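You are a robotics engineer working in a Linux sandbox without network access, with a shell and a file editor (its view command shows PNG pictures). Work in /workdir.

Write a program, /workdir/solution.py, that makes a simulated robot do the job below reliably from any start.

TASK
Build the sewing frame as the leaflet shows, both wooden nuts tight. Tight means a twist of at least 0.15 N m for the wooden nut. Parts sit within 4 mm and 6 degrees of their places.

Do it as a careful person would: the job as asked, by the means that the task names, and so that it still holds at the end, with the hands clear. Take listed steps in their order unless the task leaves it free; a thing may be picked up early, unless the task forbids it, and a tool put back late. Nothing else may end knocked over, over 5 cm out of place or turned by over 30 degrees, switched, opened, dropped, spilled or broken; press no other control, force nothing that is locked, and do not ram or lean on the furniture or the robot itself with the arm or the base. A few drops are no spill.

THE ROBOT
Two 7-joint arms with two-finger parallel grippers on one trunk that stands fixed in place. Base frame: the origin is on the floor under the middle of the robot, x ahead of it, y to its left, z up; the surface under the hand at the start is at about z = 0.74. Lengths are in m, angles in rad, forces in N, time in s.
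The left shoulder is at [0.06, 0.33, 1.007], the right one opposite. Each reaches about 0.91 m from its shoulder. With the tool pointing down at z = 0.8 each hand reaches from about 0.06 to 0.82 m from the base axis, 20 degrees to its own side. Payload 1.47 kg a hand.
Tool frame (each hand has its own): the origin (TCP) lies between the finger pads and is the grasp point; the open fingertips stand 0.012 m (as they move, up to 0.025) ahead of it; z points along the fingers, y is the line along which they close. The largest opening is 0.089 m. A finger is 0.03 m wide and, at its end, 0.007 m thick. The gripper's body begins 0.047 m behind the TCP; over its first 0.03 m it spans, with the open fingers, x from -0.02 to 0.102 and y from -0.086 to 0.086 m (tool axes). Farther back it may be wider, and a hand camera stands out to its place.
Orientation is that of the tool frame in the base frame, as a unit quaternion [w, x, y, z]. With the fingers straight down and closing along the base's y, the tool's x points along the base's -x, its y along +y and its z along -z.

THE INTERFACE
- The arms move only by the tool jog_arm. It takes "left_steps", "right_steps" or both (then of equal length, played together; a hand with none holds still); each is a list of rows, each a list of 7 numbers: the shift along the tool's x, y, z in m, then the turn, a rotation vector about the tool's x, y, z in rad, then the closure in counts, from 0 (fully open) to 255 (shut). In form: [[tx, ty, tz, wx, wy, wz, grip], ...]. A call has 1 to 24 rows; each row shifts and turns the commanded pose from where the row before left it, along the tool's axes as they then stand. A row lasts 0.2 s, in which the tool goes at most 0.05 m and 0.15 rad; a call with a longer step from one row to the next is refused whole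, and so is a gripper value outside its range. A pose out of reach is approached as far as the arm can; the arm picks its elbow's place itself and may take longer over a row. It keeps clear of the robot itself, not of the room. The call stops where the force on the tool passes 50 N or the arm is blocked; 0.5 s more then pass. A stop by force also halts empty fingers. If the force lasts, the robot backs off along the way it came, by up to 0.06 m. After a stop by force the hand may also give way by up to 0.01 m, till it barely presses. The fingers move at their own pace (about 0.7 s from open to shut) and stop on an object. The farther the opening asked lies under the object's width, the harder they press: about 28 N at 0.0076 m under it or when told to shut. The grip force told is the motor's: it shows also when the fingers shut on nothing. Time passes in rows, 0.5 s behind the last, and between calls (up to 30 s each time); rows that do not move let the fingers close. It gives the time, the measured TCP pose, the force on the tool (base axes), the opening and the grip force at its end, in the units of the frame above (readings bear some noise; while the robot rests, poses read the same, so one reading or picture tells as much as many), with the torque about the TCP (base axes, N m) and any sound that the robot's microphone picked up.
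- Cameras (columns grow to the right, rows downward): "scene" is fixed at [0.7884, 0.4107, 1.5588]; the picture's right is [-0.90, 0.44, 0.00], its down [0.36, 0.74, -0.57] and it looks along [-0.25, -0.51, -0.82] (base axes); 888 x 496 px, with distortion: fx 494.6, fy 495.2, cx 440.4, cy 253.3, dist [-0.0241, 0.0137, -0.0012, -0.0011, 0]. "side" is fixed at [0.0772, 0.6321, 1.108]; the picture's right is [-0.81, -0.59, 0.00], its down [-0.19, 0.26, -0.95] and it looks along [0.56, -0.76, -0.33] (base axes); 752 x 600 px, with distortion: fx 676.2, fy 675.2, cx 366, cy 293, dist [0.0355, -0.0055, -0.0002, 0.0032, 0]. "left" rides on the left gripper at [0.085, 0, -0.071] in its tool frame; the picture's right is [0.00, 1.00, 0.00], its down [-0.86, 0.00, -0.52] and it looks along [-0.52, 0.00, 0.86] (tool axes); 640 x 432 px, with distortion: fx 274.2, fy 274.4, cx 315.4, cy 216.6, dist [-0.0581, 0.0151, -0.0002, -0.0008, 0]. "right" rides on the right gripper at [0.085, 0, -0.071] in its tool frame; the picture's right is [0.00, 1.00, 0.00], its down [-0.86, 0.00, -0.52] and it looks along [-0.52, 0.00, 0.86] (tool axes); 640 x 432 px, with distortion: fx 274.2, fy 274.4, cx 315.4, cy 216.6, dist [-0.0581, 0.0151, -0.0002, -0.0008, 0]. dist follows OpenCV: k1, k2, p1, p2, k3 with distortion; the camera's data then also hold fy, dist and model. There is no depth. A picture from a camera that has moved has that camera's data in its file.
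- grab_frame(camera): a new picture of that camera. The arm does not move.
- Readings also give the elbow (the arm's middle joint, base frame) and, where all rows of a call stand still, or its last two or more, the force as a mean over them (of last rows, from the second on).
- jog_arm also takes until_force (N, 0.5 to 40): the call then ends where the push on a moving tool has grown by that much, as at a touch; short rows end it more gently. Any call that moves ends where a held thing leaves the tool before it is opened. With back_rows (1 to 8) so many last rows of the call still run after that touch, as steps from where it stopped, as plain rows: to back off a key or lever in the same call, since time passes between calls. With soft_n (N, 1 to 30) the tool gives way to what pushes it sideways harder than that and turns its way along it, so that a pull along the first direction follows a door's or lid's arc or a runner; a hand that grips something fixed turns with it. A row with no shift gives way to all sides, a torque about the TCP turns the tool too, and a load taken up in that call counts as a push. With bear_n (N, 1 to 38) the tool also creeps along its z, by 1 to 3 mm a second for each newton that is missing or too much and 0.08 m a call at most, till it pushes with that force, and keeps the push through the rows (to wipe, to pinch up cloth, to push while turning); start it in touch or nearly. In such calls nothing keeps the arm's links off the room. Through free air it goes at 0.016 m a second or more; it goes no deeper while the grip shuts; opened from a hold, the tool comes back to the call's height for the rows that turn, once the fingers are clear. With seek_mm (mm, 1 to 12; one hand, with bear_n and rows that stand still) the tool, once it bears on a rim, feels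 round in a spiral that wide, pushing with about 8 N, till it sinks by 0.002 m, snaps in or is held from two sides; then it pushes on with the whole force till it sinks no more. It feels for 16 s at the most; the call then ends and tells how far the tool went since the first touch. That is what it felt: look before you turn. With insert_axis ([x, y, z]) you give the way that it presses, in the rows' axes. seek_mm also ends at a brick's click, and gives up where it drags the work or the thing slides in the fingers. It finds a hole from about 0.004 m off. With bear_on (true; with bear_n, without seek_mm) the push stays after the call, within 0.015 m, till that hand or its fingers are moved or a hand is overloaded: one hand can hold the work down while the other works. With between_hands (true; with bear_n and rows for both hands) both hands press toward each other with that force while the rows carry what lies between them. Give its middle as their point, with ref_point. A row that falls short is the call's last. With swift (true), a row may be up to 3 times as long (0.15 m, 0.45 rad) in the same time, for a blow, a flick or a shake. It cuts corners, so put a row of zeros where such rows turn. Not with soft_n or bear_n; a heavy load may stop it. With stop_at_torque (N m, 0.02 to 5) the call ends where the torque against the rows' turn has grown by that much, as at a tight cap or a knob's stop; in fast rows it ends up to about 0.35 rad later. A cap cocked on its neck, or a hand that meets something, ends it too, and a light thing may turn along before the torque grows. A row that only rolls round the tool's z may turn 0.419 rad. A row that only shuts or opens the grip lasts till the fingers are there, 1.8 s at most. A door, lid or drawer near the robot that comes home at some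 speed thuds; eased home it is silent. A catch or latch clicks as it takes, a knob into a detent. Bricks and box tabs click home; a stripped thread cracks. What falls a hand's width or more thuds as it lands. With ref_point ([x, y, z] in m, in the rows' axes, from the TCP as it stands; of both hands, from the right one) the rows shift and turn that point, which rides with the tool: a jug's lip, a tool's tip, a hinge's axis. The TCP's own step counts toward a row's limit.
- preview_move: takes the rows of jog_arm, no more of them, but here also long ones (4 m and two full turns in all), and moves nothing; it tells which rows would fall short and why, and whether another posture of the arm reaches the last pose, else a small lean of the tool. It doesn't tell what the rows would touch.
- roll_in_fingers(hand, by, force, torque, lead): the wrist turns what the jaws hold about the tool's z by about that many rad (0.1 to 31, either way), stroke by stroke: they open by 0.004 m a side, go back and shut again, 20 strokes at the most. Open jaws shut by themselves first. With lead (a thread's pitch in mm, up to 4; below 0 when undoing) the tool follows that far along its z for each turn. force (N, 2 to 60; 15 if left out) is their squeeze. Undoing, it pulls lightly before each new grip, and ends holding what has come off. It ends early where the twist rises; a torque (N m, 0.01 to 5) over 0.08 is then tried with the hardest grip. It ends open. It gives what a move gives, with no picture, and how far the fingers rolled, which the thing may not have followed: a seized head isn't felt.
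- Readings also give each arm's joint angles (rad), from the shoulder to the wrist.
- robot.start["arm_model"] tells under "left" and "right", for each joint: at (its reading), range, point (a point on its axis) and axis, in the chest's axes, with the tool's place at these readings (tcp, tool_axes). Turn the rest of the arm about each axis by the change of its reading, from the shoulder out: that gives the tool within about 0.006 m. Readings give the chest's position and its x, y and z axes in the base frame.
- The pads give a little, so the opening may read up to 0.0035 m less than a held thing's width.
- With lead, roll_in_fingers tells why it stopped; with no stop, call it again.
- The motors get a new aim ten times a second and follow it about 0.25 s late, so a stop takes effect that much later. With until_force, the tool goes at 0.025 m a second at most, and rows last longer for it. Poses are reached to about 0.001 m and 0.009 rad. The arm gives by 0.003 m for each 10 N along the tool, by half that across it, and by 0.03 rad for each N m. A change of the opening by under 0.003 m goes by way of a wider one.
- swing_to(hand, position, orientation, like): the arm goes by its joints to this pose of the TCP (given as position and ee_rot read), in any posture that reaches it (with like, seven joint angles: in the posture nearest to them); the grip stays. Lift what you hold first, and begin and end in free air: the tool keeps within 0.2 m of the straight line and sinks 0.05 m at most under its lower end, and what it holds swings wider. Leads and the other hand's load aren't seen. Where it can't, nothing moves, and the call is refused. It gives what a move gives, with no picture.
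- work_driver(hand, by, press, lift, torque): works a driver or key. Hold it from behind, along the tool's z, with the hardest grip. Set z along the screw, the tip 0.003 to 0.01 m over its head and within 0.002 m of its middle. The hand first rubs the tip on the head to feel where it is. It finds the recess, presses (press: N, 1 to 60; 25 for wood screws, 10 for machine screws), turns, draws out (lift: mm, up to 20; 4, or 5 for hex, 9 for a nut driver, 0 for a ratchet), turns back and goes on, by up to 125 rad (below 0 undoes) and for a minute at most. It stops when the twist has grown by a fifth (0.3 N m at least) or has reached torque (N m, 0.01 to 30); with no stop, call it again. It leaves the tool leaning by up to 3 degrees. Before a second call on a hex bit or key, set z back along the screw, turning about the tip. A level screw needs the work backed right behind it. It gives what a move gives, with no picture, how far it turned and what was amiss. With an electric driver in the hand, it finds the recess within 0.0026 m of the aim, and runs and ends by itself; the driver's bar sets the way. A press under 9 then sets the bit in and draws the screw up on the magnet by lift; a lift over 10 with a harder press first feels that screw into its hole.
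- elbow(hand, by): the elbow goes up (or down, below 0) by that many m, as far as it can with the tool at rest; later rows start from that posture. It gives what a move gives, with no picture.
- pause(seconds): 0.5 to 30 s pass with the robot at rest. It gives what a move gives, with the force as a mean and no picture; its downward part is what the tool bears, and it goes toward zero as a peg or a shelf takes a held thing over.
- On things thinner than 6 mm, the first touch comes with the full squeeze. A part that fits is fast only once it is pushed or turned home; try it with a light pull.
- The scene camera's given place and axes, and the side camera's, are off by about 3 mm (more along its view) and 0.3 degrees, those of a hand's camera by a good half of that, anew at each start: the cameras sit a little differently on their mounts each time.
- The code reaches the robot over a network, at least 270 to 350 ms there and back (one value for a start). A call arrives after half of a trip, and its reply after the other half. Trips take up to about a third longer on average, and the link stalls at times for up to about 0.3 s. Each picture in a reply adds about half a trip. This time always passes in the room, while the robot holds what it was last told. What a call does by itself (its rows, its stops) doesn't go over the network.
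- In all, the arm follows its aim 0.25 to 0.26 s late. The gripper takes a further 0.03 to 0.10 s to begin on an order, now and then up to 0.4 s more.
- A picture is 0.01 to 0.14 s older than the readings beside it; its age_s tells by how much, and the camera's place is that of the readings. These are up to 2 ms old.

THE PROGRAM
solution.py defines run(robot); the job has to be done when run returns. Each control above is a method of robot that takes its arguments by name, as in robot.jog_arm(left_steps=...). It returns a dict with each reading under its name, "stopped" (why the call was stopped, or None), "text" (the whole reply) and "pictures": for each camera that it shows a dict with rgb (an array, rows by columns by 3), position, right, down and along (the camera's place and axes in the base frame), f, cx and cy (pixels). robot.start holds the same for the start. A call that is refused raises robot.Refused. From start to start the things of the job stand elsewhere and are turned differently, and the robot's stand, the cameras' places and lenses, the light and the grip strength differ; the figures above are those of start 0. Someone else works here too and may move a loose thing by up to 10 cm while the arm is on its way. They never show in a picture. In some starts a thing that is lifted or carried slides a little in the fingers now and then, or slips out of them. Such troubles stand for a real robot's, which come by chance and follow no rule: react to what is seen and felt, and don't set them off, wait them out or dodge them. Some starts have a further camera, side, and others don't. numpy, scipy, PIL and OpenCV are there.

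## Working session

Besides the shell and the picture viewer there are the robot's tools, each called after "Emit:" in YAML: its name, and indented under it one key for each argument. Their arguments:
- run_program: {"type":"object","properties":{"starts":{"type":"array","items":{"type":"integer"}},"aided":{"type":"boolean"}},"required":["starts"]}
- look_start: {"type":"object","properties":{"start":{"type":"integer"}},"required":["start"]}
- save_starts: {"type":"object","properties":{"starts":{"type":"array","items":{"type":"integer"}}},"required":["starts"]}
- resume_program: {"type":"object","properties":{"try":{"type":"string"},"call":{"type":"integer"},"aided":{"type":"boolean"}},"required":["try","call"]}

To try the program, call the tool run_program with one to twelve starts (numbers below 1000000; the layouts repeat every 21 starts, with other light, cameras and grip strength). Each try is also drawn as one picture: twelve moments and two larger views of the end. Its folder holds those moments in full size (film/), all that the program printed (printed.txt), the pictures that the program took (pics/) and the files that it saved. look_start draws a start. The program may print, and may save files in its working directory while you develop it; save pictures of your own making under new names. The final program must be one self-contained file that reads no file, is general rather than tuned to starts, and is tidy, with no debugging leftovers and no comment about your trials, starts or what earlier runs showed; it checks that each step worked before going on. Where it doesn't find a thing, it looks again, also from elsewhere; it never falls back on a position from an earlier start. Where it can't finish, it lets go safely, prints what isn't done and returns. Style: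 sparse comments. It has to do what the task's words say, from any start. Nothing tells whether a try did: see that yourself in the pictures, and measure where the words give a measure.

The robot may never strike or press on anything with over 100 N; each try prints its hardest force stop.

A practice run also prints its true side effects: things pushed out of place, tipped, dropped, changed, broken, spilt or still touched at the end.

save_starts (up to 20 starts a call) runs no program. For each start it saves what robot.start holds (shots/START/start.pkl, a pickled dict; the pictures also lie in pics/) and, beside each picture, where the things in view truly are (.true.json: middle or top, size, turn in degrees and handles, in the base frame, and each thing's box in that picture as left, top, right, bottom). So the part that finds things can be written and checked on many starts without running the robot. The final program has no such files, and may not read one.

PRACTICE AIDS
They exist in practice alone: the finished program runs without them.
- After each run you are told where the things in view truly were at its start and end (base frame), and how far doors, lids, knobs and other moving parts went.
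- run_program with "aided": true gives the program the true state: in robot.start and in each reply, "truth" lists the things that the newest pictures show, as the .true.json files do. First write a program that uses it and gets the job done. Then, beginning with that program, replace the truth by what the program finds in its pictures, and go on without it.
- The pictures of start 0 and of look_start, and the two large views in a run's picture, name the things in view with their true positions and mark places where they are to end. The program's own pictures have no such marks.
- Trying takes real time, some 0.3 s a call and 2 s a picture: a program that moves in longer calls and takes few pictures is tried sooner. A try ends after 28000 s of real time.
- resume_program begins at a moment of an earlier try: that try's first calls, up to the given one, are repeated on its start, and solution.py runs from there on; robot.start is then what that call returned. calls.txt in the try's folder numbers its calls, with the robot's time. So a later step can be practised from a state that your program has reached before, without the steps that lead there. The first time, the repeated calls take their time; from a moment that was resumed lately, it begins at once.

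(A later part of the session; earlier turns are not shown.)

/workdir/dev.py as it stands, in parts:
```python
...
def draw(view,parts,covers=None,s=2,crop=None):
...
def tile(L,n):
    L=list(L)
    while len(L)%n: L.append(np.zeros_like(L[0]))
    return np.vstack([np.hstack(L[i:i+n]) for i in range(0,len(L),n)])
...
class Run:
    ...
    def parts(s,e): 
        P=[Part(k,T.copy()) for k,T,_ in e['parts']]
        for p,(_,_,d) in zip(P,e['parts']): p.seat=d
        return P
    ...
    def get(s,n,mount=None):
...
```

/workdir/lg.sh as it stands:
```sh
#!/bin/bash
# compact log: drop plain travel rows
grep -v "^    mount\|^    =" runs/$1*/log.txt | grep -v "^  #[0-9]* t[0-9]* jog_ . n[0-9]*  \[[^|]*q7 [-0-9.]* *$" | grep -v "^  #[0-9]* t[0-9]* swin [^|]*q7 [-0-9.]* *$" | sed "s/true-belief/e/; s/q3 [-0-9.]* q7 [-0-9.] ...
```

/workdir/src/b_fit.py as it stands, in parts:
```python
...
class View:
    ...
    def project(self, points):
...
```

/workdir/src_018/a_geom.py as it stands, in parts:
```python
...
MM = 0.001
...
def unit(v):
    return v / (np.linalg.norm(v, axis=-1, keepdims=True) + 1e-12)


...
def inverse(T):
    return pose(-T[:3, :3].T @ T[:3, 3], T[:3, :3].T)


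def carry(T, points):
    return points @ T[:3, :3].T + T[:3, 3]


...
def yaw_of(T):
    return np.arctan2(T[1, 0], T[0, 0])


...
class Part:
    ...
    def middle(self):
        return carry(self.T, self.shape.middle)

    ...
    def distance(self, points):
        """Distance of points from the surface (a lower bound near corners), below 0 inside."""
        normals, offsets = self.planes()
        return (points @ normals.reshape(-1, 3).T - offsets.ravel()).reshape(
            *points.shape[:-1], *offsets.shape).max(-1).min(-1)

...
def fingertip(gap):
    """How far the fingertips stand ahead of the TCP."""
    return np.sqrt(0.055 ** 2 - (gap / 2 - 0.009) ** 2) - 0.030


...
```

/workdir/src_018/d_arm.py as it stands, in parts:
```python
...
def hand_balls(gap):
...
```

```bash
cd /workdir && cat src/g_job.py
```

```text
# ---------------------------------------------------------------- the bench: moving about and looking

INVENTORY = {"peg block": 1, "upright block": 1, "crossbar": 1, "upright": 2, "strip": 1, "book": 1, "nut": 2,
             "key": 3, "peg": 3}
CONFIRMED = 0.4
TALLEST = 0.93


class Bench:
    """Both hands and what is known about the things on the table."""

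    def __init__(self, robot):
        self.hands = [Hand(robot, name) for name in HANDS]
        self.parts, self.ghosts = [], []
        self.random = np.random.default_rng(0)
        self.surveyed = False
        self.keep_above = 0.995
        self.side_wall = -0.475
        self.ground = None

    def all(self, kind):
        return [part for part in self.parts if part.kind == kind]

    def one(self, kind):
        return self.all(kind)[0]

    def loose(self, kind):
        return [part for part in self.all(kind) if not part.seat]

    def seats(self, kind):
        """The empty seats for a kind of part, by number."""
        recipe, taken = RECIPES[kind], [part.seat for part in self.all(kind)]
        return {k: base.T @ pose(np.array(at) * MM) for k, at in enumerate(recipe.seats, 1)
                for base in self.all(recipe.base) if k not in taken and (base.seat or base.kind == "bed")}

    def other(self, hand):
        return self.hands[1 - self.hands.index(hand)]

    def covers(self):
        return self.parts + [hand.fingers() for hand in self.hands if hand.load]

    def blocks(self, hand, skip=None, alone=False):
        room = [block_between((0.2, -1, 0.5), (1.5, 1, self.keep_above)),
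                block_between((-0.5, -1, 0), (1.5, self.side_wall, 1.06)),
                block_between(hand.arm.shoulder - [0.065, 0.065, 0.5], hand.arm.shoulder + [0.065, 0.065, -0.11])]
        other = self.other(hand)
        room += other.blocks() if other.load and not alone else other.blocks_at_home
        return room + [block_of(p) for p in self.parts if p is not skip]

    def travel(self, hand, goal):
        other = self.other(hand)
        if goal is not hand.home and not other.load:
            self.park(other)
        blocks = self.blocks(hand, hand.load) + (other.blocks() if goal is hand.home else [])
        path = hand.arm.path(hand.aim, goal, hand.balls(), blocks, self.random)
        if path is None:
            raise Trouble("no free path")
        self.straighten(hand)
        if not hand.follow(path) or np.linalg.norm(hand.T[:3, 3] - goal[:3, 3]) > 0.015:
            raise Trouble("a move was cut short")
        self.straighten(hand)

    def straighten(self, hand, drift=0.2):
        """The elbow wanders as the tool moves; a swing on the spot brings it back."""
        if abs(hand.joints[2]) >= drift and not hand.load:
            try:
                hand.swing(hand.aim)
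            except Trouble:
                pass

    def park(self, hand):
        if not hand.parked:
            self.travel(hand, hand.home)

    def look(self, hands, point, distance, slope, unlike=(), skip=None):
        """A picture of a point from about that distance and slope, from another side than the given views."""
        choices = []
        for hand in hands:
            poses = []
            for turn, lean, far in itertools.product(np.arange(-2, 2.1, 0.4), np.arange(-0.6, 1.1, 0.15), (1, 1.3)):
                T = pose(axes=tool_axes(hand.arm.bearing(point) + turn, lean))
                camera = T @ hand.camera
                poses.append(shifted(T, point - carry(camera, unit(np.array([0, -0.2, 1])) * distance * far)))
            poses = np.array(poses)
            strain, room = hand.arm.judge(poses, hand.balls(), self.blocks(hand, hand.load))
            eyes = (poses @ hand.camera)[:, :3, 3]
            sight = unit(eyes - point)
            cost = strain + 100 * (room.min(1) < 0.015) + 3 * np.exp(-np.maximum(room.min(1), 0) / 0.02)
            cost += ((np.arcsin(sight[:, 2]) - slope) / 0.25) ** 2 + 3 * np.linalg.norm(eyes - point, axis=1) / distance
            cost += np.linalg.norm(poses[:, :3, 3] - hand.T[:3, 3], axis=1)
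            for view in unlike:
                cost += 4 * np.exp(-((sight - unit(view.eye - point)) ** 2).sum(1) / 0.4)
                cost += 1.0 * np.exp(-((poses[:, :3, 1] - view.T[:3, 0]) ** 2).sum(1) / 0.5)
            for cover in self.covers():
                if cover is not skip:
                    cost += 6 * cover.hides(point, eyes, 0.008) * (cover.distance(point) > 0.008)
            choices += [(c, hand, T) for c, T in zip(cost, poses) if c < 100]
        for _, hand, T in sorted(choices, key=lambda choice: choice[0])[:3]:
            try:
                self.travel(hand, T)
            except Trouble:
                continue
            return hand.picture()
        return None

    def sweep(self, spots, distance, slope):
        """Pictures of spots around the bed, each by the hand on its side."""
        views, middle = [], self.one("bed").middle
        for hand in self.hands:
            for dx, dy in spots:
                point = np.r_[middle[:2] + [dx, hand.side * dy], TABLE]
                views += filter(None, [self.look([hand], point, distance, slope, views[-1:])])
        return views

    def overview(self):
        return self.sweep(((-0.13, 0.15), (0.0, 0.03), (0.14, 0.16)), 0.39, 1.35)

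    def find_bed(self, views):
        everywhere = np.array([[0.2, -0.35], [0.95, 0.3]])
        for spot in ((0.55, 0.05), (0.4, -0.1), (0.7, -0.1), None):
            for hand in self.hands:
                found = find("bed", 1, [v for v in views if v.mount is hand.mount], [], everywhere, [(False, TABLE)])
                if found and found[0].merit > SURE:
                    return found[0]
            if spot:
                views += filter(None, [self.look([hand], np.r_[spot, TABLE], 0.42, 1.3) for hand in self.hands])
        raise Trouble("the bed wasn't found")

    def survey(self):
        views = [hand.first_view for hand in self.hands]
        for hand in self.hands:
            hand.swing(shifted(hand.home, Z * 0.015))
        self.parts = [self.find_bed(views)]
        bed = self.one("bed")
        views += self.overview()
        calibrate([bed], views, self.parts)
        self.parts.append(find_leaflet(views, self.parts, bed))
        for kind in INVENTORY:
            self.gather(kind, views)
            if kind == "crossbar":
                calibrate([p for p in self.parts if p.kind != "leaflet" and lean_of(p.T) < 0.1], views, self.parts)
        self.ground = np.array([p.middle[:2] for p in self.parts if p.kind != "leaflet"])
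        self.side_wall = min(self.side_wall, self.ground[:, 1].min() - 0.125)
        self.surveyed, self.keep_above = True, TABLE

    def gather(self, kind, views):
        rests = [(False, TABLE + 0.018)] * (kind == "key") + [(False, TABLE)]
        rests += [(True, TABLE + h) for h in (0.003, 0.03, 0.016)] * (kind in LYING)
        rests += [(False, TABLE + 0.03)] * (kind in RECIPES)
        if self.surveyed and kind in RECIPES:
            self.gather_in_seats(kind, views)
        missing = INVENTORY[kind] - len(self.all(kind))
        area = self.one("bed").middle[:2] + np.array([[-0.28, -0.39], [0.28, 0.42]])
        if missing > 0:
            ghosts = [ghost for ghost in self.ghosts if ghost.kind == kind]
            self.parts += [part for part in find(kind, missing, views, self.parts, area, rests)
                           if part.merit > SURE or not overlaps(part, ghosts)]

    def gather_in_seats(self, kind, views):
        """Finds parts that are in an empty seat, or part of the way in."""
        half = RECIPES[kind].depth / 2 * MM
        for seat in self.seats(kind).values():
            part = Part(kind, shifted(seat, Z * half))
            if len(self.all(kind)) < INVENTORY[kind] and not overlaps(part, self.all(kind)):
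                fit(part, views, self.parts, askew(part, half + 2 * MM))
                part.merit = likeness(part, views, self.parts)[0]
                if part.merit > SURE:
                    self.parts.append(part)

    def lose(self, part):
        """Forgets a part that a close look didn't find."""
        self.parts.remove(part)
        self.ghosts.append(part)
        raise Trouble(f"the {part.kind} isn't where it was")

    def resurvey(self):
        """Checks every thing against new pictures and searches for those that are gone."""
        self.keep_above = TALLEST
        views = self.overview()
        bed = self.one("bed")
        if not self.track(bed, views, on_table(0.004, 0.02)):
            self.move(bed, self.find_bed(views).T)
        for part in [p for p in self.parts if p.kind in INVENTORY]:
            merit, shown = likeness(part, views, self.parts)
            if part.seat:
                if shown > 1 and merit < LIKELY and not self.inspect(part, views):
                    self.parts.remove(part)
            elif shown > 0.7:
                if part.merit < SURE or not self.track(part, views, on_table(0.003, 0.02), widen=(1,)):
                    self.parts.remove(part)
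        for kind in INVENTORY:
            self.gather(kind, views)
        self.keep_above = TABLE

    def search(self, kind):
        """Looks closer and from other sides for a loose part."""
        views, self.keep_above = [], TALLEST
        for spots, distance, slope in ((((-0.1, 0.06), (-0.1, 0.24), (0.1, 0.24), (0.12, 0.04)), 0.31, 1.3),
                                       (((0.0, 0.0), (0.0, 0.15), (-0.18, 0.12), (0.18, 0.14)), 0.38, 0.9)):
            views += self.sweep(spots, distance, slope)
            self.parts = [p for p in self.parts if p.kind != kind or p.seat or p.merit > SURE]
            self.gather(kind, views)
            if any(part.merit > SURE for part in self.loose(kind)):
                break
        self.keep_above = TABLE

    def move(self, part, T):
        """Sets a part's pose; what is built on the bed goes along with it."""
        for rider in self.parts:
            if part.kind == "bed" and rider.seat:
                rider.T = T @ inverse(part.T) @ rider.T
        part.T = T

    def track(self, part, views, freedom, pivot=None, widen=(1, 3, 6)):
        """Refits a part, ever more widely, till the pictures confirm it. False, and no change, if they don't."""
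        for scale in widen:
            trial, covers = Part(part.kind, part.T), [c for c in self.covers() if c is not part]
            support = fit(trial, views, covers, freedom * scale, pivot)
            if support > 0.17 + 0.09 * scale and likeness(trial, views, covers)[0] > LIKELY:
                self.move(part, trial.T)
                return True
        return False

    def refit(self, part, views, freedoms, pivot):
        """Fits a part with each of the freedoms; a later one has to be clearly better to be taken."""
        covers, best = [c for c in self.covers() if c is not part], (LIKELY - 0.06, part.T)
        for freedom in freedoms:
            trial = Part(part.kind, part.T)
            fit(trial, views, covers, freedom, pivot)
            merit = likeness(trial, views, covers)[0]
            if merit > best[0] + 0.06:
                best = merit, trial.T
        part.T = best[1]

    def inspect(self, part, views):
        """Whether a part sits at its believed pose, at the right height."""
        trial, covers = Part(part.kind, part.T), [c for c in self.covers() if c is not part]
        fit(trial, views, covers, moves([(Z, 0.006), (views[0].T[:3, 0], 2 * MM)]))
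        return likeness(trial, views, covers)[0] > LIKELY and trial.T[2, 3] - part.T[2, 3] < 3 * MM

    def turn_tenon(self, upright, views):
        """Finds how an upright is turned about its own axis."""
        covers, trials = [c for c in self.covers() if c is not upright], []
        for turn in AROUND[:6]:
            trial = Part("tenon", upright.T @ level(0, 0, 0, turn))
            x, y, z = trial.T[:3, :3].T
            fit(trial, views, covers, moves([(x, 2 * MM), (y, 2 * MM)], [(z, 0.14)]))
            tally = np.array([0.0, 10.0])
            for view in views:
                edges = Edges(view, trial, covers, 3)
                offset, worth = edges.nearest(1.5)
                weight = edges.weight * ((edges.points - trial.T[:3, 3]) @ z < 21.5 * MM)
                tally += weight @ (worth * np.exp(-(offset / 0.8) ** 2)), weight.sum()
            trials.append((tally[0] / tally[1], yaw_of(inverse(upright.T) @ trial.T)))
        merit, turn = max(trials)
        if merit > 0.3:
            upright.T = upright.T @ level(0, 0, 0, wrap(turn, np.pi / 2))

    def study(self, part, odd):
        """Close looks at a part in an odd pose, or at one whose turn only shows from the side."""
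        views, point = [], part.middle if odd else carry(part.T, Z * 0.01)
        for slope in (1.2, 0.7, 0.7) if odd else (0.7,):
            views += filter(None, [self.look(self.hands, point, 0.2, slope, views, part)])
        settle(part, views, self.parts, 0.008)
        if odd and lean_of(part.T) < 0.5:
            fit(part, views, self.parts, askew(part, 0.006))
        if likeness(part, views, self.parts)[0] < LIKELY:
            self.lose(part)
        if part.kind == "upright":
            self.turn_tenon(part, views)
```

```bash
cd /workdir && cat src/h_build.py src/z_dev.py; cat dev.py
```

```text
# ---------------------------------------------------------------- the job

class Job(Bench):
    PATIENCE = 8
    TORQUE = 0.28
    THREAD, PITCH, SPIN = 0.010, 0.00175, 13

    def missing(self, kind):
        return INVENTORY[kind] - len(self.all(kind)) + len(self.loose(kind))

    def plans(self, part, seats, lean, skip=None):
        each = [plan_move(hand, part, seats, self.blocks(hand, skip or part, True), lean) for hand in self.hands]
        return [min(filter(None, pair), key=lambda plan: plan.cost, default=None) for pair in zip(*each)]

    def choose(self, kind):
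        loose, seats = self.loose(kind), self.seats(kind)
        for part, number in itertools.product(loose, seats):
            if self.started(part, seats[number]):
                return part, number
        table = [self.plans(part, list(seats.values()), RECIPES[kind].lean) for part in loose]
        costs = np.array([[plan.cost if plan else 15 for plan in row] for row in table])
        rows, columns = optimize.linear_sum_assignment(costs)
        k = costs[rows, columns].argmin()
        return loose[rows[k]], list(seats)[columns[k]]

    def free_spots(self, part):
        """Poses on the bare table, amid the places where things stood, the roomiest first."""
        hull = cv2.convexHull(np.float32(self.ground * 1000))
        low, high = self.ground.min(0), self.ground.max(0)
        points = [p for p in np.mgrid[low[0]:high[0]:0.02, low[1]:high[1]:0.02].reshape(2, -1).T
                  if cv2.pointPolygonTest(hull, (1000 * p).tolist(), True) > 10]
        spots = [level(*p, TABLE, yaw_of(self.one("bed").T)) for p in points]
        balls = np.array([part_balls(part, T) for T in spots])
        room = clearance(balls[..., :3], balls[0, :, 3], [block_of(p) for p in self.parts if p is not part]).min(1)
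        chosen = []
        for k in np.argsort(-room):
            if room[k] > 0.008 and all(np.linalg.norm(spots[k] - T) > 0.06 for T in chosen):
                chosen.append(spots[k])
        return chosen[:10]

    def relay(self, part, seat):
        """Stands a part where it can be taken with a better grip."""
        spots, options = self.free_spots(part), []
        for first in filter(None, self.plans(part, spots, np.pi / 2)):
            second = self.plans(Part(part.kind, first.seat), [seat], RECIPES[part.kind].lean, part)[0]
            options.append((first.cost + (second.cost if second else 40), first))
        if not options:
            raise Trouble(f"no hand can take the {part.kind}")
        plan = min(options, key=lambda option: option[0])[1]
        self.take(plan)
        self.set_down(plan.hand, plan.seat)

    def reach(self, plan):
        """Puts the open fingers around a part."""
        hand, part, grip = plan.hand, plan.part, plan.grip
        hand.want_gap(opening(grip.width))
        self.travel(hand, shifted(part.T @ grip.T, Z * RISE))
        self.straighten(hand, 0.03)
        spins = part.kind in ("peg", "upright") and lean_of(part.T) < 0.5
        if not self.track(part, [hand.picture()], on_table(0.006, 0 if spins else 0.08), widen=(1, 2)):
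            self.lose(part)
        hand.glide(shifted(part.T @ grip.T, Z * 0.035))
        if hand.lower(0.035, 5, 0.003):
            raise Trouble(f"something is in the way of the {part.kind}")

    def take(self, plan):
        hand, part, grip = plan.hand, plan.part, plan.grip
        self.reach(plan)
        hand.set_gap(0)
        if abs(hand.gap - grip.width) > 3 * MM:
            raise Trouble(f"the fingers missed the {part.kind}")
        held = inverse(hand.T) @ part.T
        centre = carry(held, Z * RECIPES[part.kind].pinch * MM)
        turn = np.cross(held[:3, :3] @ grip.T[:3, 1], Y)
        hand.hold(part, twisted(held, np.r_[-centre[1] * Y, turn], centre))
        hand.rise(RISE)

    def side_view(self, hand, base, own):
        """The other hand's picture of a load, shifted to agree with what is known of the base."""
        other, part = self.other(hand), hand.load
        view = self.look([other], carry(part.T, Z * 0.005), 0.22, 0.5, [own], part) if other.parked else other.picture()
        if view and base:
            twin, covers = Part(base.kind, base.T), [c for c in self.covers() if c is not base]
            if fit(twin, [view], covers, moves([(axis, 2.5 * MM) for axis in view.T[:3, :2].T])) > CONFIRMED:
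                view.given = base.T @ inverse(twin.T) @ view.given
        return view

    def sight(self, hand, base, helped):
        """Measures the base, and how the load sits in the fingers. One camera alone can't tell a slide."""
        part, views = hand.load, [hand.picture()]
        if base and not self.track(base, views, on_table(0.004, 0.02), widen=(1, 3)):
            raise Trouble(f"the {base.kind} isn't where it was")
        if helped:
            views += filter(None, [self.side_view(hand, base, views[0])])
        y = hand.T[:3, 1]
        x = unit(np.cross(y, Z))
        freedoms = [moves([(y, 2 * MM)])]
        if len(views) > 1:
            rest = moves([(y, 1.5 * MM), (x, 1.5 * MM)], [(x, 0.015)])
            freedoms = [np.vstack([moves([(Z, slide)], [(y, turn)]), rest])
                        for slide, turn in ((0.003, 0.03), (SLIDE, 0.06), (0.02, 0.2))]
        self.refit(part, views, freedoms, carry(part.T, Z * RECIPES[part.kind].pinch * MM))
        if part.kind == "upright" and len(views) > 1:
            self.turn_tenon(part, views[1:])
        hand.held = inverse(hand.T) @ part.T
        return views

    def set_down(self, hand, spot):
        part = hand.load
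        self.travel(hand, shifted(spot @ inverse(hand.held), Z * 0.034))
        self.sight(hand, None, True)
        hand.glide(shifted(spot @ inverse(hand.held), Z * 0.02))
        hand.lower(0.04, 3)
        hand.release()
        part.T = level(*part.T[:2, 3], TABLE, yaw_of(part.T))
        hand.rise(RISE)

    def put(self, plan):
        """Carries the load into its seat and returns that seat as last measured."""
        hand, part, recipe = plan.hand, plan.part, RECIPES[plan.part.kind]
        base, depth = self.one(recipe.base), recipe.depth * MM
        place = inverse(base.T) @ plan.seat
        self.travel(hand, shifted(plan.seat @ inverse(hand.held), Z * (depth + 0.034)))
        for attempt in range(5):
            views = self.sight(hand, base, part.kind == "upright" or attempt > 0)
            seat = min((base.T @ place @ level(0, 0, 0, a) for a in recipe.turns),
                       key=lambda T: abs(yaw_of(inverse(T) @ part.T)))
            if part.kind == "nut":
                stud = Part("stud", seat)
                fit(stud, views, self.covers(), on_table(MM))
                seat = stud.T
            if self.insert(hand, seat, 0.6 * MM * attempt):
                return seat
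            self.sight(hand, None, True)
            if carry(part.T, part.shape.solids[-1 if part.kind == "key" else 0][0])[:, 2].max() < seat[2, 3] + depth - 4 * MM:
                return seat
            hand.rise(seat[2, 3] + depth + 0.034 - part.T[2, 3])
        raise Trouble(f"the {part.kind} won't go in")

    def insert(self, hand, seat, spread):
        """Lowers the load, in a few tries around the seat. True if it went all the way down."""
        part = hand.load
        rim = seat[2, 3] + RECIPES[part.kind].depth * MM
        floor = seat[2, 3] + self.THREAD * (part.kind == "nut")
        hand.glide(shifted(seat @ inverse(hand.held), Z * (rim - seat[2, 3] + 0.022)))
        if hand.lower(0.019, 5, 0.003):
            hand.rise(0.003)
        for k in range(3):
            miss = seat[:3, 3] + k * (spread + 0.3 * MM) * rotation(Z * self.random.uniform(0, 7))[:, 0] - part.T[:3, 3]
            if np.linalg.norm(miss[:2]) > 0.8 * MM:
                hand.glide(shifted(hand.aim, 0.8 * miss * [1, 1, 0]))
            hand.lower(part.T[2, 3] - floor + 0.008, 5)
            if part.T[2, 3] > floor + 3 * MM:
                hand.press()
            if part.T[2, 3] < floor + 3 * MM:
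                return True
            if part.T[2, 3] < rim - 4 * MM:
                break
            hand.rise(0.003)
        return False

    def leave(self, hand, part):
        """Lifts the open hand off a seated part and checks that the part stayed there."""
        hand.rise(RISE)
        if not self.inspect(part, [h.picture() for h in self.hands if not h.parked]):
            self.parts.remove(part)
            raise Trouble(f"the {part.kind} isn't seated")

    def screw(self, hand, nut, number):
        """Runs a nut down its stud, from between the fingers, and tightens it."""
        hand.load, grip = None, hand.T[2, 3] - nut.T[2, 3]
        for _ in range(7):
            seat = self.seats("nut")[number]
            height = max(nut.T[2, 3] - seat[2, 3], MM)
            hand.glide(pose(seat[:3, 3] + Z * (height + grip), tool_axes(yaw_of(hand.aim))))
            if not hand.roll(self.SPIN, self.TORQUE):
                nut.T = shifted(seat, Z * (height - self.SPIN / (2 * np.pi) * self.PITCH))
            elif self.nut_height(nut, number, hand.picture()) < 2.5 * MM:
                return
            else:
                hand.roll(-4, self.TORQUE)
        raise Trouble("a nut won't tighten")

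    def nut_height(self, nut, number, view):
        """How far a nut on its stud stands above the crossbar."""
        self.track(self.one("crossbar"), [view], on_table(0.004, 0.02), widen=(1,))
        seat, covers, trials = self.seats("nut")[number], [c for c in self.parts if c is not nut], []
        across = view.T[:3, 0]
        freedom = np.vstack([moves([(Z, 0.007), (across, 0.003)], [(Z, 0.14)]), moves([(np.cross(across, Z), MM)])])
        for turn in AROUND[:3]:
            trials.append(Part("nut", seat @ level(0, 0, 0.004, turn)))
            fit(trials[-1], [view], covers, freedom)
            trials[-1].merit = likeness(trials[-1], [view], covers)[0]
        best = max(trials, key=lambda trial: trial.merit)
        if best.merit < LIKELY:
            self.lose(nut)
        nut.T = best.T
        return nut.T[2, 3] - seat[2, 3]

    def fit_next(self, kind):
        if not any(part.merit > SURE for part in self.loose(kind)):
            self.search(kind)
        if not self.loose(kind):
            raise Trouble(f"a {kind} wasn't found")
        part, number = self.choose(kind)
        seat = self.seats(kind)[number]
        started = self.started(part, seat)
        odd = started or lean_of(part.T) > 0.03
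        if odd or kind == "upright":
            self.study(part, odd)
        if started and kind != "nut" and part.middle[2] < carry(seat, part.shape.middle)[2] + 2.5 * MM:
            part.seat = number
            return
        plan = self.plans(part, [seat], RECIPES[kind].lean)[0]
        if plan is None:
            return self.relay(part, seat)
        if started and kind == "nut" and part.T[2, 3] < seat[2, 3] + self.THREAD + 3 * MM:
            self.reach(plan)
        else:
            self.take(plan)
            seat = self.put(plan)
        if kind == "nut":
            self.screw(plan.hand, part, number)
        else:
            plan.hand.release()
            part.T = seat
        self.leave(plan.hand, part)
        part.seat = number

    @staticmethod
    def started(part, seat):
        """Whether a part is in this seat, or part of the way in."""
        away = part.T[:3, 3] - seat[:3, 3]
        return np.linalg.norm(away[:2]) < 0.006 and abs(away[2]) < RECIPES[part.kind].depth * MM + 0.005

    def let_go(self, hand):
        """Frees a hand after trouble and lifts it clear."""
        part = hand.load
        if part and hand.gap > hand.width - 3 * MM:
            for spot in self.free_spots(part)[:4]:
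                try:
                    return self.set_down(hand, spot)
                except Trouble:
                    if hand.gap < hand.width - 3 * MM:
                        break
            else:
                hand.lower(0.25, 4, 0.005)
        if part:
            self.parts.remove(part)
        if hand.closure == 255:
            hand.release()
        if hand.T[2, 3] < 0.98:
            hand.rise(RISE)

    def recover(self):
        for hand in sorted(self.hands, key=lambda hand: hand.load is not None):
            try:
                self.let_go(hand)
                self.park(hand)
            except Trouble:
                hand.load = None

    def next_kind(self):
        return next((kind for kind in RECIPES if self.missing(kind)), None)

    def build(self):
        troubles, stale = 0, False
        for _ in range(12 + 4 * self.PATIENCE):
            try:
                if not self.surveyed:
                    self.survey()
                elif stale or not self.next_kind():
                    self.resurvey()
                stale = False
                if not self.next_kind():
                    return
                self.fit_next(self.next_kind())
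            except Trouble as trouble:
                print(f"Trouble: {trouble}.")
                troubles, stale = troubles + 1, True
                self.recover()
                if troubles > self.PATIENCE:
                    return

    def finish(self):
        for hand in self.hands:
            try:
                self.park(hand)
            except Trouble:
                print(f"The {hand.name} hand stays where it is.")
        left = [f"{self.missing(kind)} x {kind}" for kind in RECIPES if self.missing(kind)]
        print("Not fitted: " + ", ".join(left) if left else "The sewing frame is built.")


def run(robot):
    job = Job(robot)
    job.build()
    job.finish()


# ================================================================ development logging
import sys, pickle, time, traceback, functools
_NAMES={'frame bed':'bed','gate strip':'strip','sewing key':'key','cord peg':'peg','wooden nut':'nut','miniature book':'book','frame leaflet':'leaflet'}
_LOG=open('log.txt','w'); _EV=[]; _S={'job':None,'n':0,'truth':[],'pics':0,'t':0}
np.set_printoptions(suppress=True,linewidth=200)
def _p(*a): print(*a,file=_LOG,flush=True)
def _mm(v): return '['+' '.join('%.1f'%(x*1000) for x in v)+']'
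def _vs(part):
    c=[t for t in _S['truth'] if _NAMES.get(t['name'],t['name'])==part.kind and 'centre' in t]
    if not c: return ''
    t=min(c,key=lambda t:np.linalg.norm(np.array(t['centre'])-part.middle))
    per={'nut':45,'upright':90,'peg':1}.get(part.kind,180)
    return '%s true-belief %s yaw %.1f tilt %s/%.1f'%(part.kind,_mm(np.array(t['centre'])-part.middle),wrap(t['yaw']-np.degrees(yaw_of(part.T)),per),t['tilt'],np.degrees(lean_of(part.T)))
class _Proxy:
    def __init__(s,r): s.r=r; s.start=r.start; s.Refused=r.Refused; s.keys=set(r.start)
    def __getattr__(s,name):
        def f(**k):
            _S['n']+=1
            try: r=getattr(s.r,name)(**k)
            except s.r.Refused as e: _p('  #%d %s REFUSED %s'%(_S['n'],name,e)); _S['n']-=1; raise
            if r.get('truth'): _S['truth']=r['truth']
            job=_S['job']
            if name=='grab_frame':
                _S['pics']+=1; _p('  #%d pic%d %s'%(_S['n'],_S['pics'],k['camera'])); return r
            h=k.get('hand') or ('left' if 'left_steps' in k else 'right' if 'right_steps' in k else None)
            if h is None or h+'_position' not in r: _p('  #%d %s'%(_S['n'],name)); return r
            opt={a:b for a,b in k.items() if not a.endswith('_steps') and a not in('hand','like','orientation','position')}
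            extra=[l for l in r['text'].split('\n') if l and not l.startswith(('t:','left','right','chest','truth')) and len(l)<400]
            extra=[l[:260] for l in extra if not l.startswith((' ','{','[','stops so far'))][:4]
            _p('  #%d t%.0f %s %s n%d %s %s F%s M%s w%.1f q3 %.2f q7 %.1f %s'%(_S['n'],r['t'],name[:4],h[0],len(k.get(h+'_steps',[])),opt or '',_mm(r[h+'_position']),r[h+'_force'],r[h+'_moment'],r[h+'_gripper_width']*1000,r[h+'_joint angles'][2],r[h+'_joint angles'][6],' | '.join(extra)))
            return r
        return f
def _snap(tag):
    job=_S['job']
    _EV.append(dict(tag=tag,pics=_S['pics'],n=_S['n'],truth=_S['truth'],parts=[(p.kind,p.T.copy(),p.seat) for p in job.parts],
        side_wall=job.side_wall,hands={h.name:dict(aim=h.aim,closure=h.closure,camera=h.camera,T=h.T,gap=h.gap,mount=h.mount.copy(),held=h.held,load=job.parts.index(h.load) if h.load in job.parts else None) for h in job.hands}))
def _wrap(cls,name):
    g=getattr(cls,name)
    def f(self,*a,**k):
        part=next((x.part if isinstance(x,Plan) else x.load if isinstance(x,Hand) else x for x in a if isinstance(x,(Plan,Part,Hand))),None)
        plan=next((x for x in a if isinstance(x,Plan)),None)
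        _p('>',name,part.kind+_mm(part.middle) if part else [x for x in a if isinstance(x,str)] or '','%s cost %.1f lean %.0f w %.0f'%(plan.hand.name,plan.cost,np.degrees(np.arcsin(plan.grip.T[2,0])),plan.grip.width*1000) if plan else '')
        try: r=g(self,*a,**k)
        except Trouble as e: _p('< TROUBLE',name,e,_vs(part) if part else ''); _snap(name+'!'); raise
        _p('<',name,_vs(part) if part else '',r if isinstance(r,(bool,float,str,np.bool_)) else ''); _snap(name)
        if name in('survey','resurvey','search'):
            for p in self.parts: _p('    =',p.kind,_mm(p.middle),'%.2f'%p.merit,'done'*bool(p.seat),_vs(p)[len(p.kind):])
            for h in self.hands: _p('    mount',_mm(h.mount[:3,3]),_mm(rotvec(h.mount[:3,:3])))
        return r
    setattr(cls,name,f)
for _n in ('survey','study','take','put','insert','relay','resurvey','search','screw','verify','let_go','set_down','inspect','leave'):
    if hasattr(Job,_n): _wrap(Job,_n)
_fit=fit
def fit(part,views,*a,**k):
    T=part.T.copy(); m=part.middle; r=_fit(part,views,*a,**k)
    if sys._getframe(1).f_code.co_name in('track','refit','inspect','side_view','put','nut_height') and sys._getframe(2).f_code.co_name!='resurvey': _p('    fit %.2f l%.2f v%d moved %s %s %s'%(r,likeness(part,views,a[0])[0],len(views),_mm(part.middle-m),np.degrees(rotvec(part.T[:3,:3]@T[:3,:3].T)).round(1),_vs(part))); _snap('fit')
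    return r
_pic=Hand.picture
def _picture(self):
    v=_pic(self); _snap('pic '+self.name)
    if self.load: _p('    held',_vs(self.load))
    return v
Hand.picture=_picture
_init=Job.__init__
def _ini(self,robot): _init(self,robot); _S['job']=self
Job.__init__=_ini
_run=run
def run(robot):
    t=time.process_time()
    pickle.dump({k:v for k,v in robot.start.items() if k not in('pictures','text')},open('start.pkl','wb'))
    try:
        _run(_Proxy(robot))
    except Exception: _p(traceback.format_exc()); print(traceback.format_exc()[-600:])
    finally: _verdict(); pickle.dump(_EV,open('trace.pkl','wb')); _p('cpu',time.process_time()-t,'pics',_S['pics'])


def _verdict():
    try:
        job=_S['job']; truth=[]
        for cam in ('scene','left','right'):
            truth+=[t for t in job.hands[0].robot.r.grab_frame(camera=cam).get('truth') or [] if 'size' in t]
        for e in _EV[::-1][:12]: truth+=[t for t in e['truth'] if t['name'] in('sewing key','gate strip') and t['centre'][2]<0.7745 and t['centre'][2]>0.765]
        if not truth: return
        b=[t for t in truth if t['name']=='frame bed'][0]; B=level(*b['centre'][:2],TABLE,np.radians(b['yaw'])); out=[]
        bed=job.one('bed').T
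        if np.linalg.norm(bed[:2,3]-B[:2,3])<0.002 and abs(wrap(yaw_of(bed)-yaw_of(B)))<0.012: B=level(*B[:3,3],yaw_of(bed))
        for k,r in RECIPES.items():
            for at in r.seats:
                p=carry(B,(np.array(at)+([0,-22,150] if r.base=='crossbar' else 0))*MM+SHAPES[k].middle)
                c=[t for t in truth if _NAMES.get(t['name'],t['name'])==k]
                t=min(c,key=lambda t:np.linalg.norm(t['centre']-p)) if c else None
                out.append((k,1000*np.linalg.norm(t['centre']-p),t['tilt']) if t else (k,999,0))
        bad=[o for o in out if o[1]>3.5 or 5<o[2]<175 or (o[2]>5 and o[0] in('key','peg','upright'))]
        s='VERDICT %s worst %.1f %s'%('BAD' if bad else 'ok',max(o[1] for o in out),[(k,round(d),t) for k,d,t in bad]); print(s); _p(s)
    except Exception: _p(traceback.format_exc())
import glob, pickle, os, json
for f in sorted(glob.glob('/workdir/src/[a-y]_*.py')): exec(compile(open(f).read(), f, 'exec'))
NAMES={'frame bed':'bed','gate strip':'strip','sewing key':'key','cord peg':'peg','wooden nut':'nut','miniature book':'book','frame leaflet':'leaflet'}
def true_parts(truth):
    out=[]
    for t in truth:
        k=NAMES.get(t['name'],t['name'])
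        if k not in SHAPES: continue
        R=rotation(Z*np.radians(t['yaw']))
        p=Part(k,pose(np.array(t['centre'])-R@SHAPES[k].middle,R)); p.tilt=t['tilt']; out.append(p)
    return out
def merge_truth(log):
    out=[]
    for e in log:
        for t in e['truth'] or []:
            if 'size' in t and not any(o['name']==t['name'] and np.linalg.norm(np.subtract(o['centre'],t['centre']))<0.005 for o in out): out.append(t)
    return out
def q2R(q): return Rotation.from_quat([q[1],q[2],q[3],q[0]]).as_matrix()
def log_views(log,mounts=None):
    mounts=mounts or {h:np.eye(4) for h in('left','right','scene','side')}
    V=[]
    for e in log:
        h=e['hand']; f=None
        if h in HANDS: f=Part('fingers',pose(e['last'][h+'_position'],q2R(e['last'][h+'_ee_rot'])),finger_shape(e['last'][h+'_gripper_width']))
        v=View(e['pic'],mounts[h],f); v.tag=e['tag']; v.hand=h; V.append(v)
    return V,mounts
def draw(view,parts,covers=None,s=2,crop=None):
    im=cv2.resize(view.rgb[:,:,::-1].astype(np.uint8),None,fx=s,fy=s,interpolation=cv2.INTER_CUBIC)
    for p in parts:
        e=Edges(view,p,covers if covers is not None else parts,1)
        for u,o in zip(e.pixels,e.outline):
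            cv2.circle(im,tuple(np.rint((u+0.5)*s-0.5).astype(int)),1,(255,0,0) if o else (0,200,0),-1)
    if crop is not None:
        c=np.rint(view.project(crop[0])*s).astype(int); r=crop[1]
        im=cv2.copyMakeBorder(im,r,r,r,r,0); c=np.clip(c,0,[im.shape[1]-2*r,im.shape[0]-2*r]); im=im[c[1]:c[1]+2*r,c[0]:c[0]+2*r]
    return im
def tile(L,n):
    L=list(L)
    while len(L)%n: L.append(np.zeros_like(L[0]))
    return np.vstack([np.hstack(L[i:i+n]) for i in range(0,len(L),n)])
SURVEYS=sorted(glob.glob('/workdir/runs/00[67]_*/log.pkl'))
np.set_printoptions(suppress=True,linewidth=160)
class Run:
    def __init__(s,d):
        s.d=d=glob.glob(f'/workdir/runs/{d}*')[0]
        s.ev=pickle.load(open(d+'/trace.pkl','rb'))
        s.files=[f for f in sorted(glob.glob(d+'/pics/*.png'),key=lambda f:int(os.path.basename(f).split('_')[0])) if not os.path.basename(f).startswith('000') and ('left' in f or 'right' in f)]
        s.pics=[e for e in s.ev if e['tag'].startswith('pic')]
    def parts(s,e): 
        P=[Part(k,T.copy()) for k,T,_ in e['parts']]
        for p,(_,_,d) in zip(P,e['parts']): p.seat=d
        return P
    def last(s,n): return [e for e in s.ev if e['pics']==n][-1]
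    def get(s,n,mount=None):
        e=[e for e in s.pics if e['pics']==n][0]; h=e['tag'][4:]; f=s.files[n-1]; assert h in f
        j=json.load(open(f[:-4]+'.json')); j['rgb']=cv2.imread(f)[:,:,::-1]
        H=e['hands'][h]
        if mount is None: mount=s.ev[-1]['hands'][h]['mount'] if n<7 else H['mount']
        v=View(j,mount,Part('fingers',H['T'],finger_shape(H['gap']))); v.hand=h; v.H=H; v.e=e
        P=s.parts(e); v.load=P[H['load']] if H['load'] is not None else None
        return v,P
```

```bash
cd /workdir && ./lg.sh 019_start3 170 | grep -n "crossbar" | head -20; ./lg.sh 019_start3 190 | awk '/> take crossbar/{c++} c==1' | head -24; ls runs/019_start3 runs/019_start3/film
```

```text
131:> take crossbar[615.0 -109.3 748.0] right cost 6.0 lean 10 w 30
133:    fit 0.85 l0.95 v1 moved [-0.2 -0.2 0.0] [ 0.  0. -0.] crossbar e [-0.8 -0.6 0.0] yaw 0.1 tilt 0/0.0
135:< TROUBLE take something is in the way of the crossbar crossbar e [-0.8 -0.6 0.0] yaw 0.1 tilt 0/0.0
144:> take crossbar[614.9 -109.5 748.0] right cost 5.9 lean 10 w 30
146:    fit 0.81 l0.96 v1 moved [-0.1 0.3 0.0] [ 0.  0. -0.] crossbar e [-0.8 -0.8 0.0] yaw 0.1 tilt 0/0.0
148:< TROUBLE take something is in the way of the crossbar crossbar e [-0.8 -0.8 0.0] yaw 0.1 tilt 0/0.0
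157:> take crossbar[614.8 -109.5 748.0] right cost 5.9 lean 10 w 30
159:    fit 0.78 l0.96 v1 moved [0.0 0.4 0.0] [ 0.  0. -0.] crossbar e [-0.8 -0.9 0.0] yaw 0.1 tilt 0/0.0
161:< TROUBLE take something is in the way of the crossbar crossbar e [-0.8 -0.9 0.0] yaw 0.1 tilt 0/0.0
170:> take crossbar[614.9 -109.6 748.0] right cost 5.9 lean 10 w 30
172:    fit 0.81 l0.96 v1 moved [-0.3 0.7 0.0] [ 0.  0. -0.] crossbar e [-0.6 -1.2 0.0] yaw 0.1 tilt 0/0.0
174:< TROUBLE take something is in the way of the crossbar crossbar e [-0.6 -1.2 0.0] yaw 0.1 tilt 0/0.0
183:> take crossbar[614.9 -109.5 748.0] right cost 5.9 lean 10 w 30
185:    fit 0.85 l0.97 v1 moved [-0.1 0.4 0.0] [ 0.  0. -0.] crossbar e [-0.7 -0.8 0.0] yaw 0.1 tilt 0/0.0
187:< TROUBLE take something is in the way of the crossbar crossbar e [-0.7 -0.8 0.0] yaw 0.1 tilt 0/0.0
196:> take crossbar[614.9 -109.6 748.0] right cost 5.9 lean 10 w 30
198:    fit 0.78 l0.95 v1 moved [-0.1 0.4 0.0] [ 0.  0. -0.] crossbar e [-0.8 -0.8 0.0] yaw 0.1 tilt 0/0.0
200:< TROUBLE take something is in the way of the crossbar crossbar e [-0.8 -0.8 0.0] yaw 0.1 tilt 0/0.0
209:> take crossbar[614.9 -109.5 748.0] right cost 5.9 lean 10 w 30
211:    fit 0.81 l0.97 v1 moved [-0.3 0.6 0.0] [ 0.  0. -0.] crossbar e [-0.6 -1.1 0.0] yaw 0.1 tilt 0/0.0
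> take crossbar[615.0 -109.3 748.0] right cost 6.0 lean 10 w 30
  #141 pic33 right
    fit 0.85 l0.95 v1 moved [-0.2 -0.2 0.0] [ 0.  0. -0.] crossbar e [-0.8 -0.6 0.0] yaw 0.1 tilt 0/0.0
  #143 t316 r n12  5} [615.1 -112.1 785.7] F[-0.3, -0.7, 0.4] w44.5   9 : touch
< TROUBLE take something is in the way of the crossbar crossbar e [-0.8 -0.6 0.0] yaw 0.1 tilt 0/0.0
> resurvey  
  #148 pic34 left
  #151 pic35 left
  #154 pic36 left
  #158 pic37 right
  #161 pic38 right
  #164 pic39 right
< resurvey  
runs/019_start3:
calls.txt
film
film.png
log.txt
pics
printed.txt
solution.py
start.pkl
trace.pkl

runs/019_start3/film:
00_0s.png
01_27s.png
02_79s.png
03_108s.png
04_137s.png
05_198s.png
06_248s.png
07_352s.png
08_436s.png
09_544s.png
10_756s.png
11_789s.png
```

```bash
cd /workdir && grep -n "#14[0-5] " runs/019_start3/log.txt | cut -c1-420; grep -n "touch" runs/019_start3/log.txt | tail -9 | cut -c1-200; cat > t15.py <<'E'
from dev import *
r=Run('019_start3')
e=[e for e in r.ev if e['tag']=='take!'][0]
P=r.parts(e); H=e['hands']['right']
print(H['T'].round(3),H['aim'].round(3),H['gap'])
for p in P:
    if p.kind in('bed','crossbar','strip','upright','key'): print(p.kind,p.middle.round(3),np.degrees(yaw_of(p.T)).round(1),p.seat)
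balls=hand_balls(H['gap']); c=carry(H['T'],balls[:,:3])
for p in P:
    d=p.distance(c)-balls[:,3]
    if d.min()<0.03: print(p.kind,d.min().round(4),(balls[d.argmin()]*1000).round(0))
v,P=r.get(33); cv2.imwrite('v/a.png',draw(v,[],s=1.5))
E
export OMP_NUM_THREADS=1 OPENBLAS_NUM_THREADS=1; python t15.py
```

```text
262:  #140 t312 jog_ r n12  [615.1 -111.0 819.7] F[-0.4, -0.1, -0.8] M[-0.04, 0.01, 0.01] w44.5 q3 0.01 q7 -1.4 
263:  #141 pic33 right
265:  #142 t314 jog_ r n1  [614.6 -111.2 804.1] F[0.3, 0.9, 0.2] M[0.01, 0.04, -0.03] w44.5 q3 0.02 q7 -1.4 
266:  #143 t316 jog_ r n12 {'until_force': 5} [615.1 -112.1 785.7] F[-0.3, -0.7, 0.4] M[-0.01, -0.01, 0.0] w44.5 q3 0.02 q7 -1.4 stopped in row 9 (right hand): the force on the tool changed by as much as was asked; the commanded pose now lies on the row's line, as far along as the tool got
271:  #144 t318 jog_ r n5  [613.8 -113.4 834.9] F[0.6, -0.6, 0.0] M[-0.02, -0.03, -0.03] w44.5 q3 0.02 q7 -1.3 
273:  #145 t323 jog_ r n18  [328.4 -320.8 1110.5] F[0.0, 0.5, -0.4] M[0.0, -0.04, 0.0] w44.5 q3 -0.05 q7 0.1 
[[ 0.039  0.999  0.006  0.615]
 [ 0.984 -0.04   0.172 -0.112]
 [ 0.172 -0.001 -0.985  0.786]
 [ 0.     0.     0.     1.   ]] [[ 0.036  0.999  0.006  0.615]
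 [ 0.984 -0.037  0.174 -0.113]
 [ 0.174 -0.    -0.985  0.786]
 [ 0.     0.     0.     1.   ]] 0.0445
bed [ 0.716 -0.129  0.755] -90.0 None
crossbar [ 0.615 -0.109  0.748] 87.9 None
upright [ 0.693 -0.014  0.836] 0.0 1
upright [ 0.694 -0.244  0.836] 0.0 2
strip [ 0.671 -0.129  0.769] 90.0 1
key [ 0.706 -0.074  0.773] 90.0 1
key [ 0.706 -0.184  0.773] 90.0 3
key [ 0.706 -0.129  0.773] 90.0 2
bed 0.0036 [11. 27.  9.  5.]
crossbar 0.0065 [  0. -26.  19.   4.]
upright 0.0261 [   0.    0. -175.   48.]
upright 0.0261 [   0.    0. -175.   48.]
strip 0.008 [  0.  29. -19.  16.]
key 0.024 [  0.  46. -37.  18.]
key 0.024 [  0.  46. -37.  18.]
```

View /workdir/v/a.png

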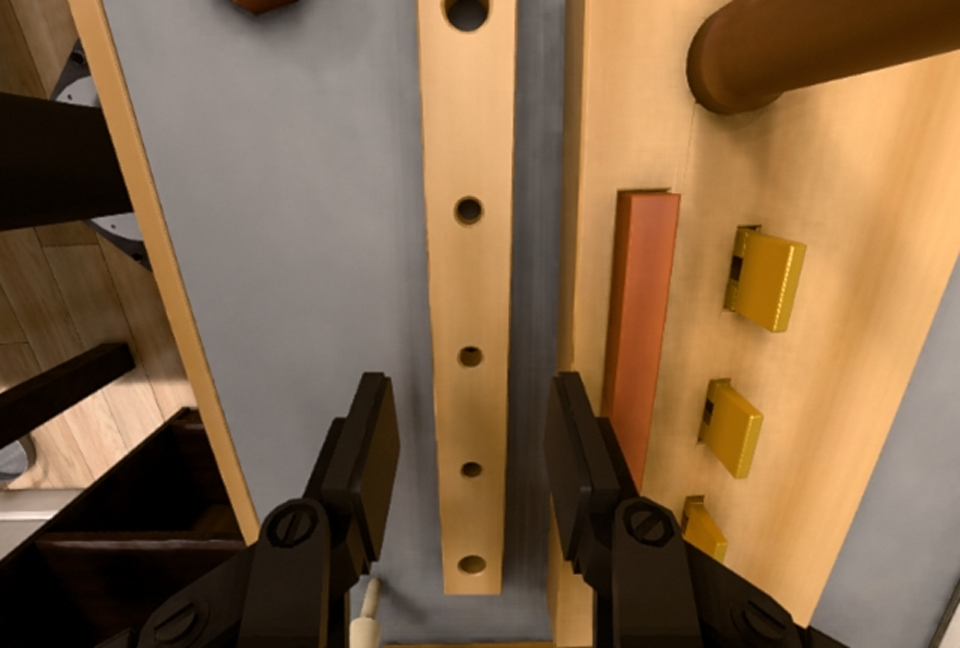

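```bash
cd /workdir && ./lg.sh 019_start3 170 | grep "touch" | tail -9
```

```text
  #143 t316 r n12  5} [615.1 -112.1 785.7] F[-0.3, -0.7, 0.4] w44.5   9 : touch
  #169 t377 r n12  5} [615.7 -112.6 785.6] F[0.1, 0.1, 0.7] w44.5   10 : touch
  #193 t434 r n12  5} [615.1 -113.0 785.6] F[-0.4, -0.1, 0.7] w44.5   9 : touch
  #217 t492 r n12  5} [615.0 -112.4 785.6] F[-1.2, 0.7, 0.1] w44.5   9 : touch
  #241 t549 r n12  5} [615.7 -112.8 785.6] F[-0.4, 0.0, 1.3] w44.5   9 : touch
  #265 t608 r n12  5} [614.9 -113.1 785.4] F[0.5, 0.3, 1.0] w44.5   9 : touch
  #289 t665 r n12  5} [615.2 -111.8 785.7] F[-0.7, 1.2, 0.4] w44.5   9 : touch
  #313 t722 r n12  5} [614.8 -112.3 785.6] F[0.8, 0.8, 0.0] w44.5   9 : touch
  #337 t781 r n12  5} [614.5 -112.6 785.4] F[-0.9, 0.4, 0.8] w44.5   9 : touch
```

```bash
cd /workdir && cat > t15.py <<'E'
from dev import *
C=[]
for d in sorted(glob.glob('runs/01[89]_*')):
    r=Run(d[5:])
    for e in r.pics:
        h=e['tag'][4:]; o='left' if h=='right' else 'right'
        O=e['hands'][o]; H=e['hands'][h]
        if O['load'] is None: continue
        eye=carry(inverse(O['T']),(H['T']@H['camera'])[:3,3])
        C.append((abs(unit(eye)[1]),d[5:],e['pics'],eye.round(3),O['gap']))
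C.sort(key=lambda c:c[0])
for c in C[:6]: print(c)
L=[]
for c in C[:4]:
    r=Run(c[1]); v,P=r.get(c[2]); o='left' if v.hand=='right' else 'right'; O=v.e['hands'][o]
    s=5; im=cv2.resize(np.uint8(255*(v.rgb[:,:,::-1]/255)**0.5),None,fx=s,fy=s,interpolation=cv2.INTER_CUBIC)
    tip=fingertip(O['gap'])
    for sg in(-1,1):
      for y in range(0,31,5):
        for z in range(0,61,10):
            u=v.project(carry(O['T'],np.array([0,sg*(O['gap']/2+y*MM),tip-z*MM])))
            cv2.circle(im,tuple(np.rint((u+.5)*s-.5).astype(int)),2,(0,0,255) if y%10==0 else (0,255,0),-1)
    cc=np.rint(v.project(carry(O['T'],np.array([0,0,-0.005])))*s).astype(int); R=300
    im=cv2.copyMakeBorder(im,R,R,R,R,0); cc=np.clip(cc,0,[im.shape[1]-2*R,im.shape[0]-2*R]); L.append(im[cc[1]:cc[1]+2*R,cc[0]:cc[0]+2*R])
cv2.imwrite('v/a.png',tile(L[:2],2))
E
export OMP_NUM_THREADS=1 OPENBLAS_NUM_THREADS=1; python t15.py
```

```text
(np.float64(0.006536303981166524), '019_start1', 53, array([ 0.184,  0.002, -0.196]), 0.0397)
(np.float64(0.007908177072828577), '019_start1', 55, array([ 0.185,  0.002, -0.166]), 0.0397)
(np.float64(0.029842406846415086), '019_start4', 40, array([-0.138, -0.004, -0.027]), 0.0114)
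(np.float64(0.04556595673351229), '019_start6', 40, array([ 0.19 ,  0.012, -0.189]), 0.0381)
(np.float64(0.0624898301191332), '019_start4', 66, array([ 0.183,  0.017, -0.198]), 0.0397)
(np.float64(0.06899171639347591), '019_start4', 46, array([-0.128, -0.009, -0.047]), 0.0116)
```

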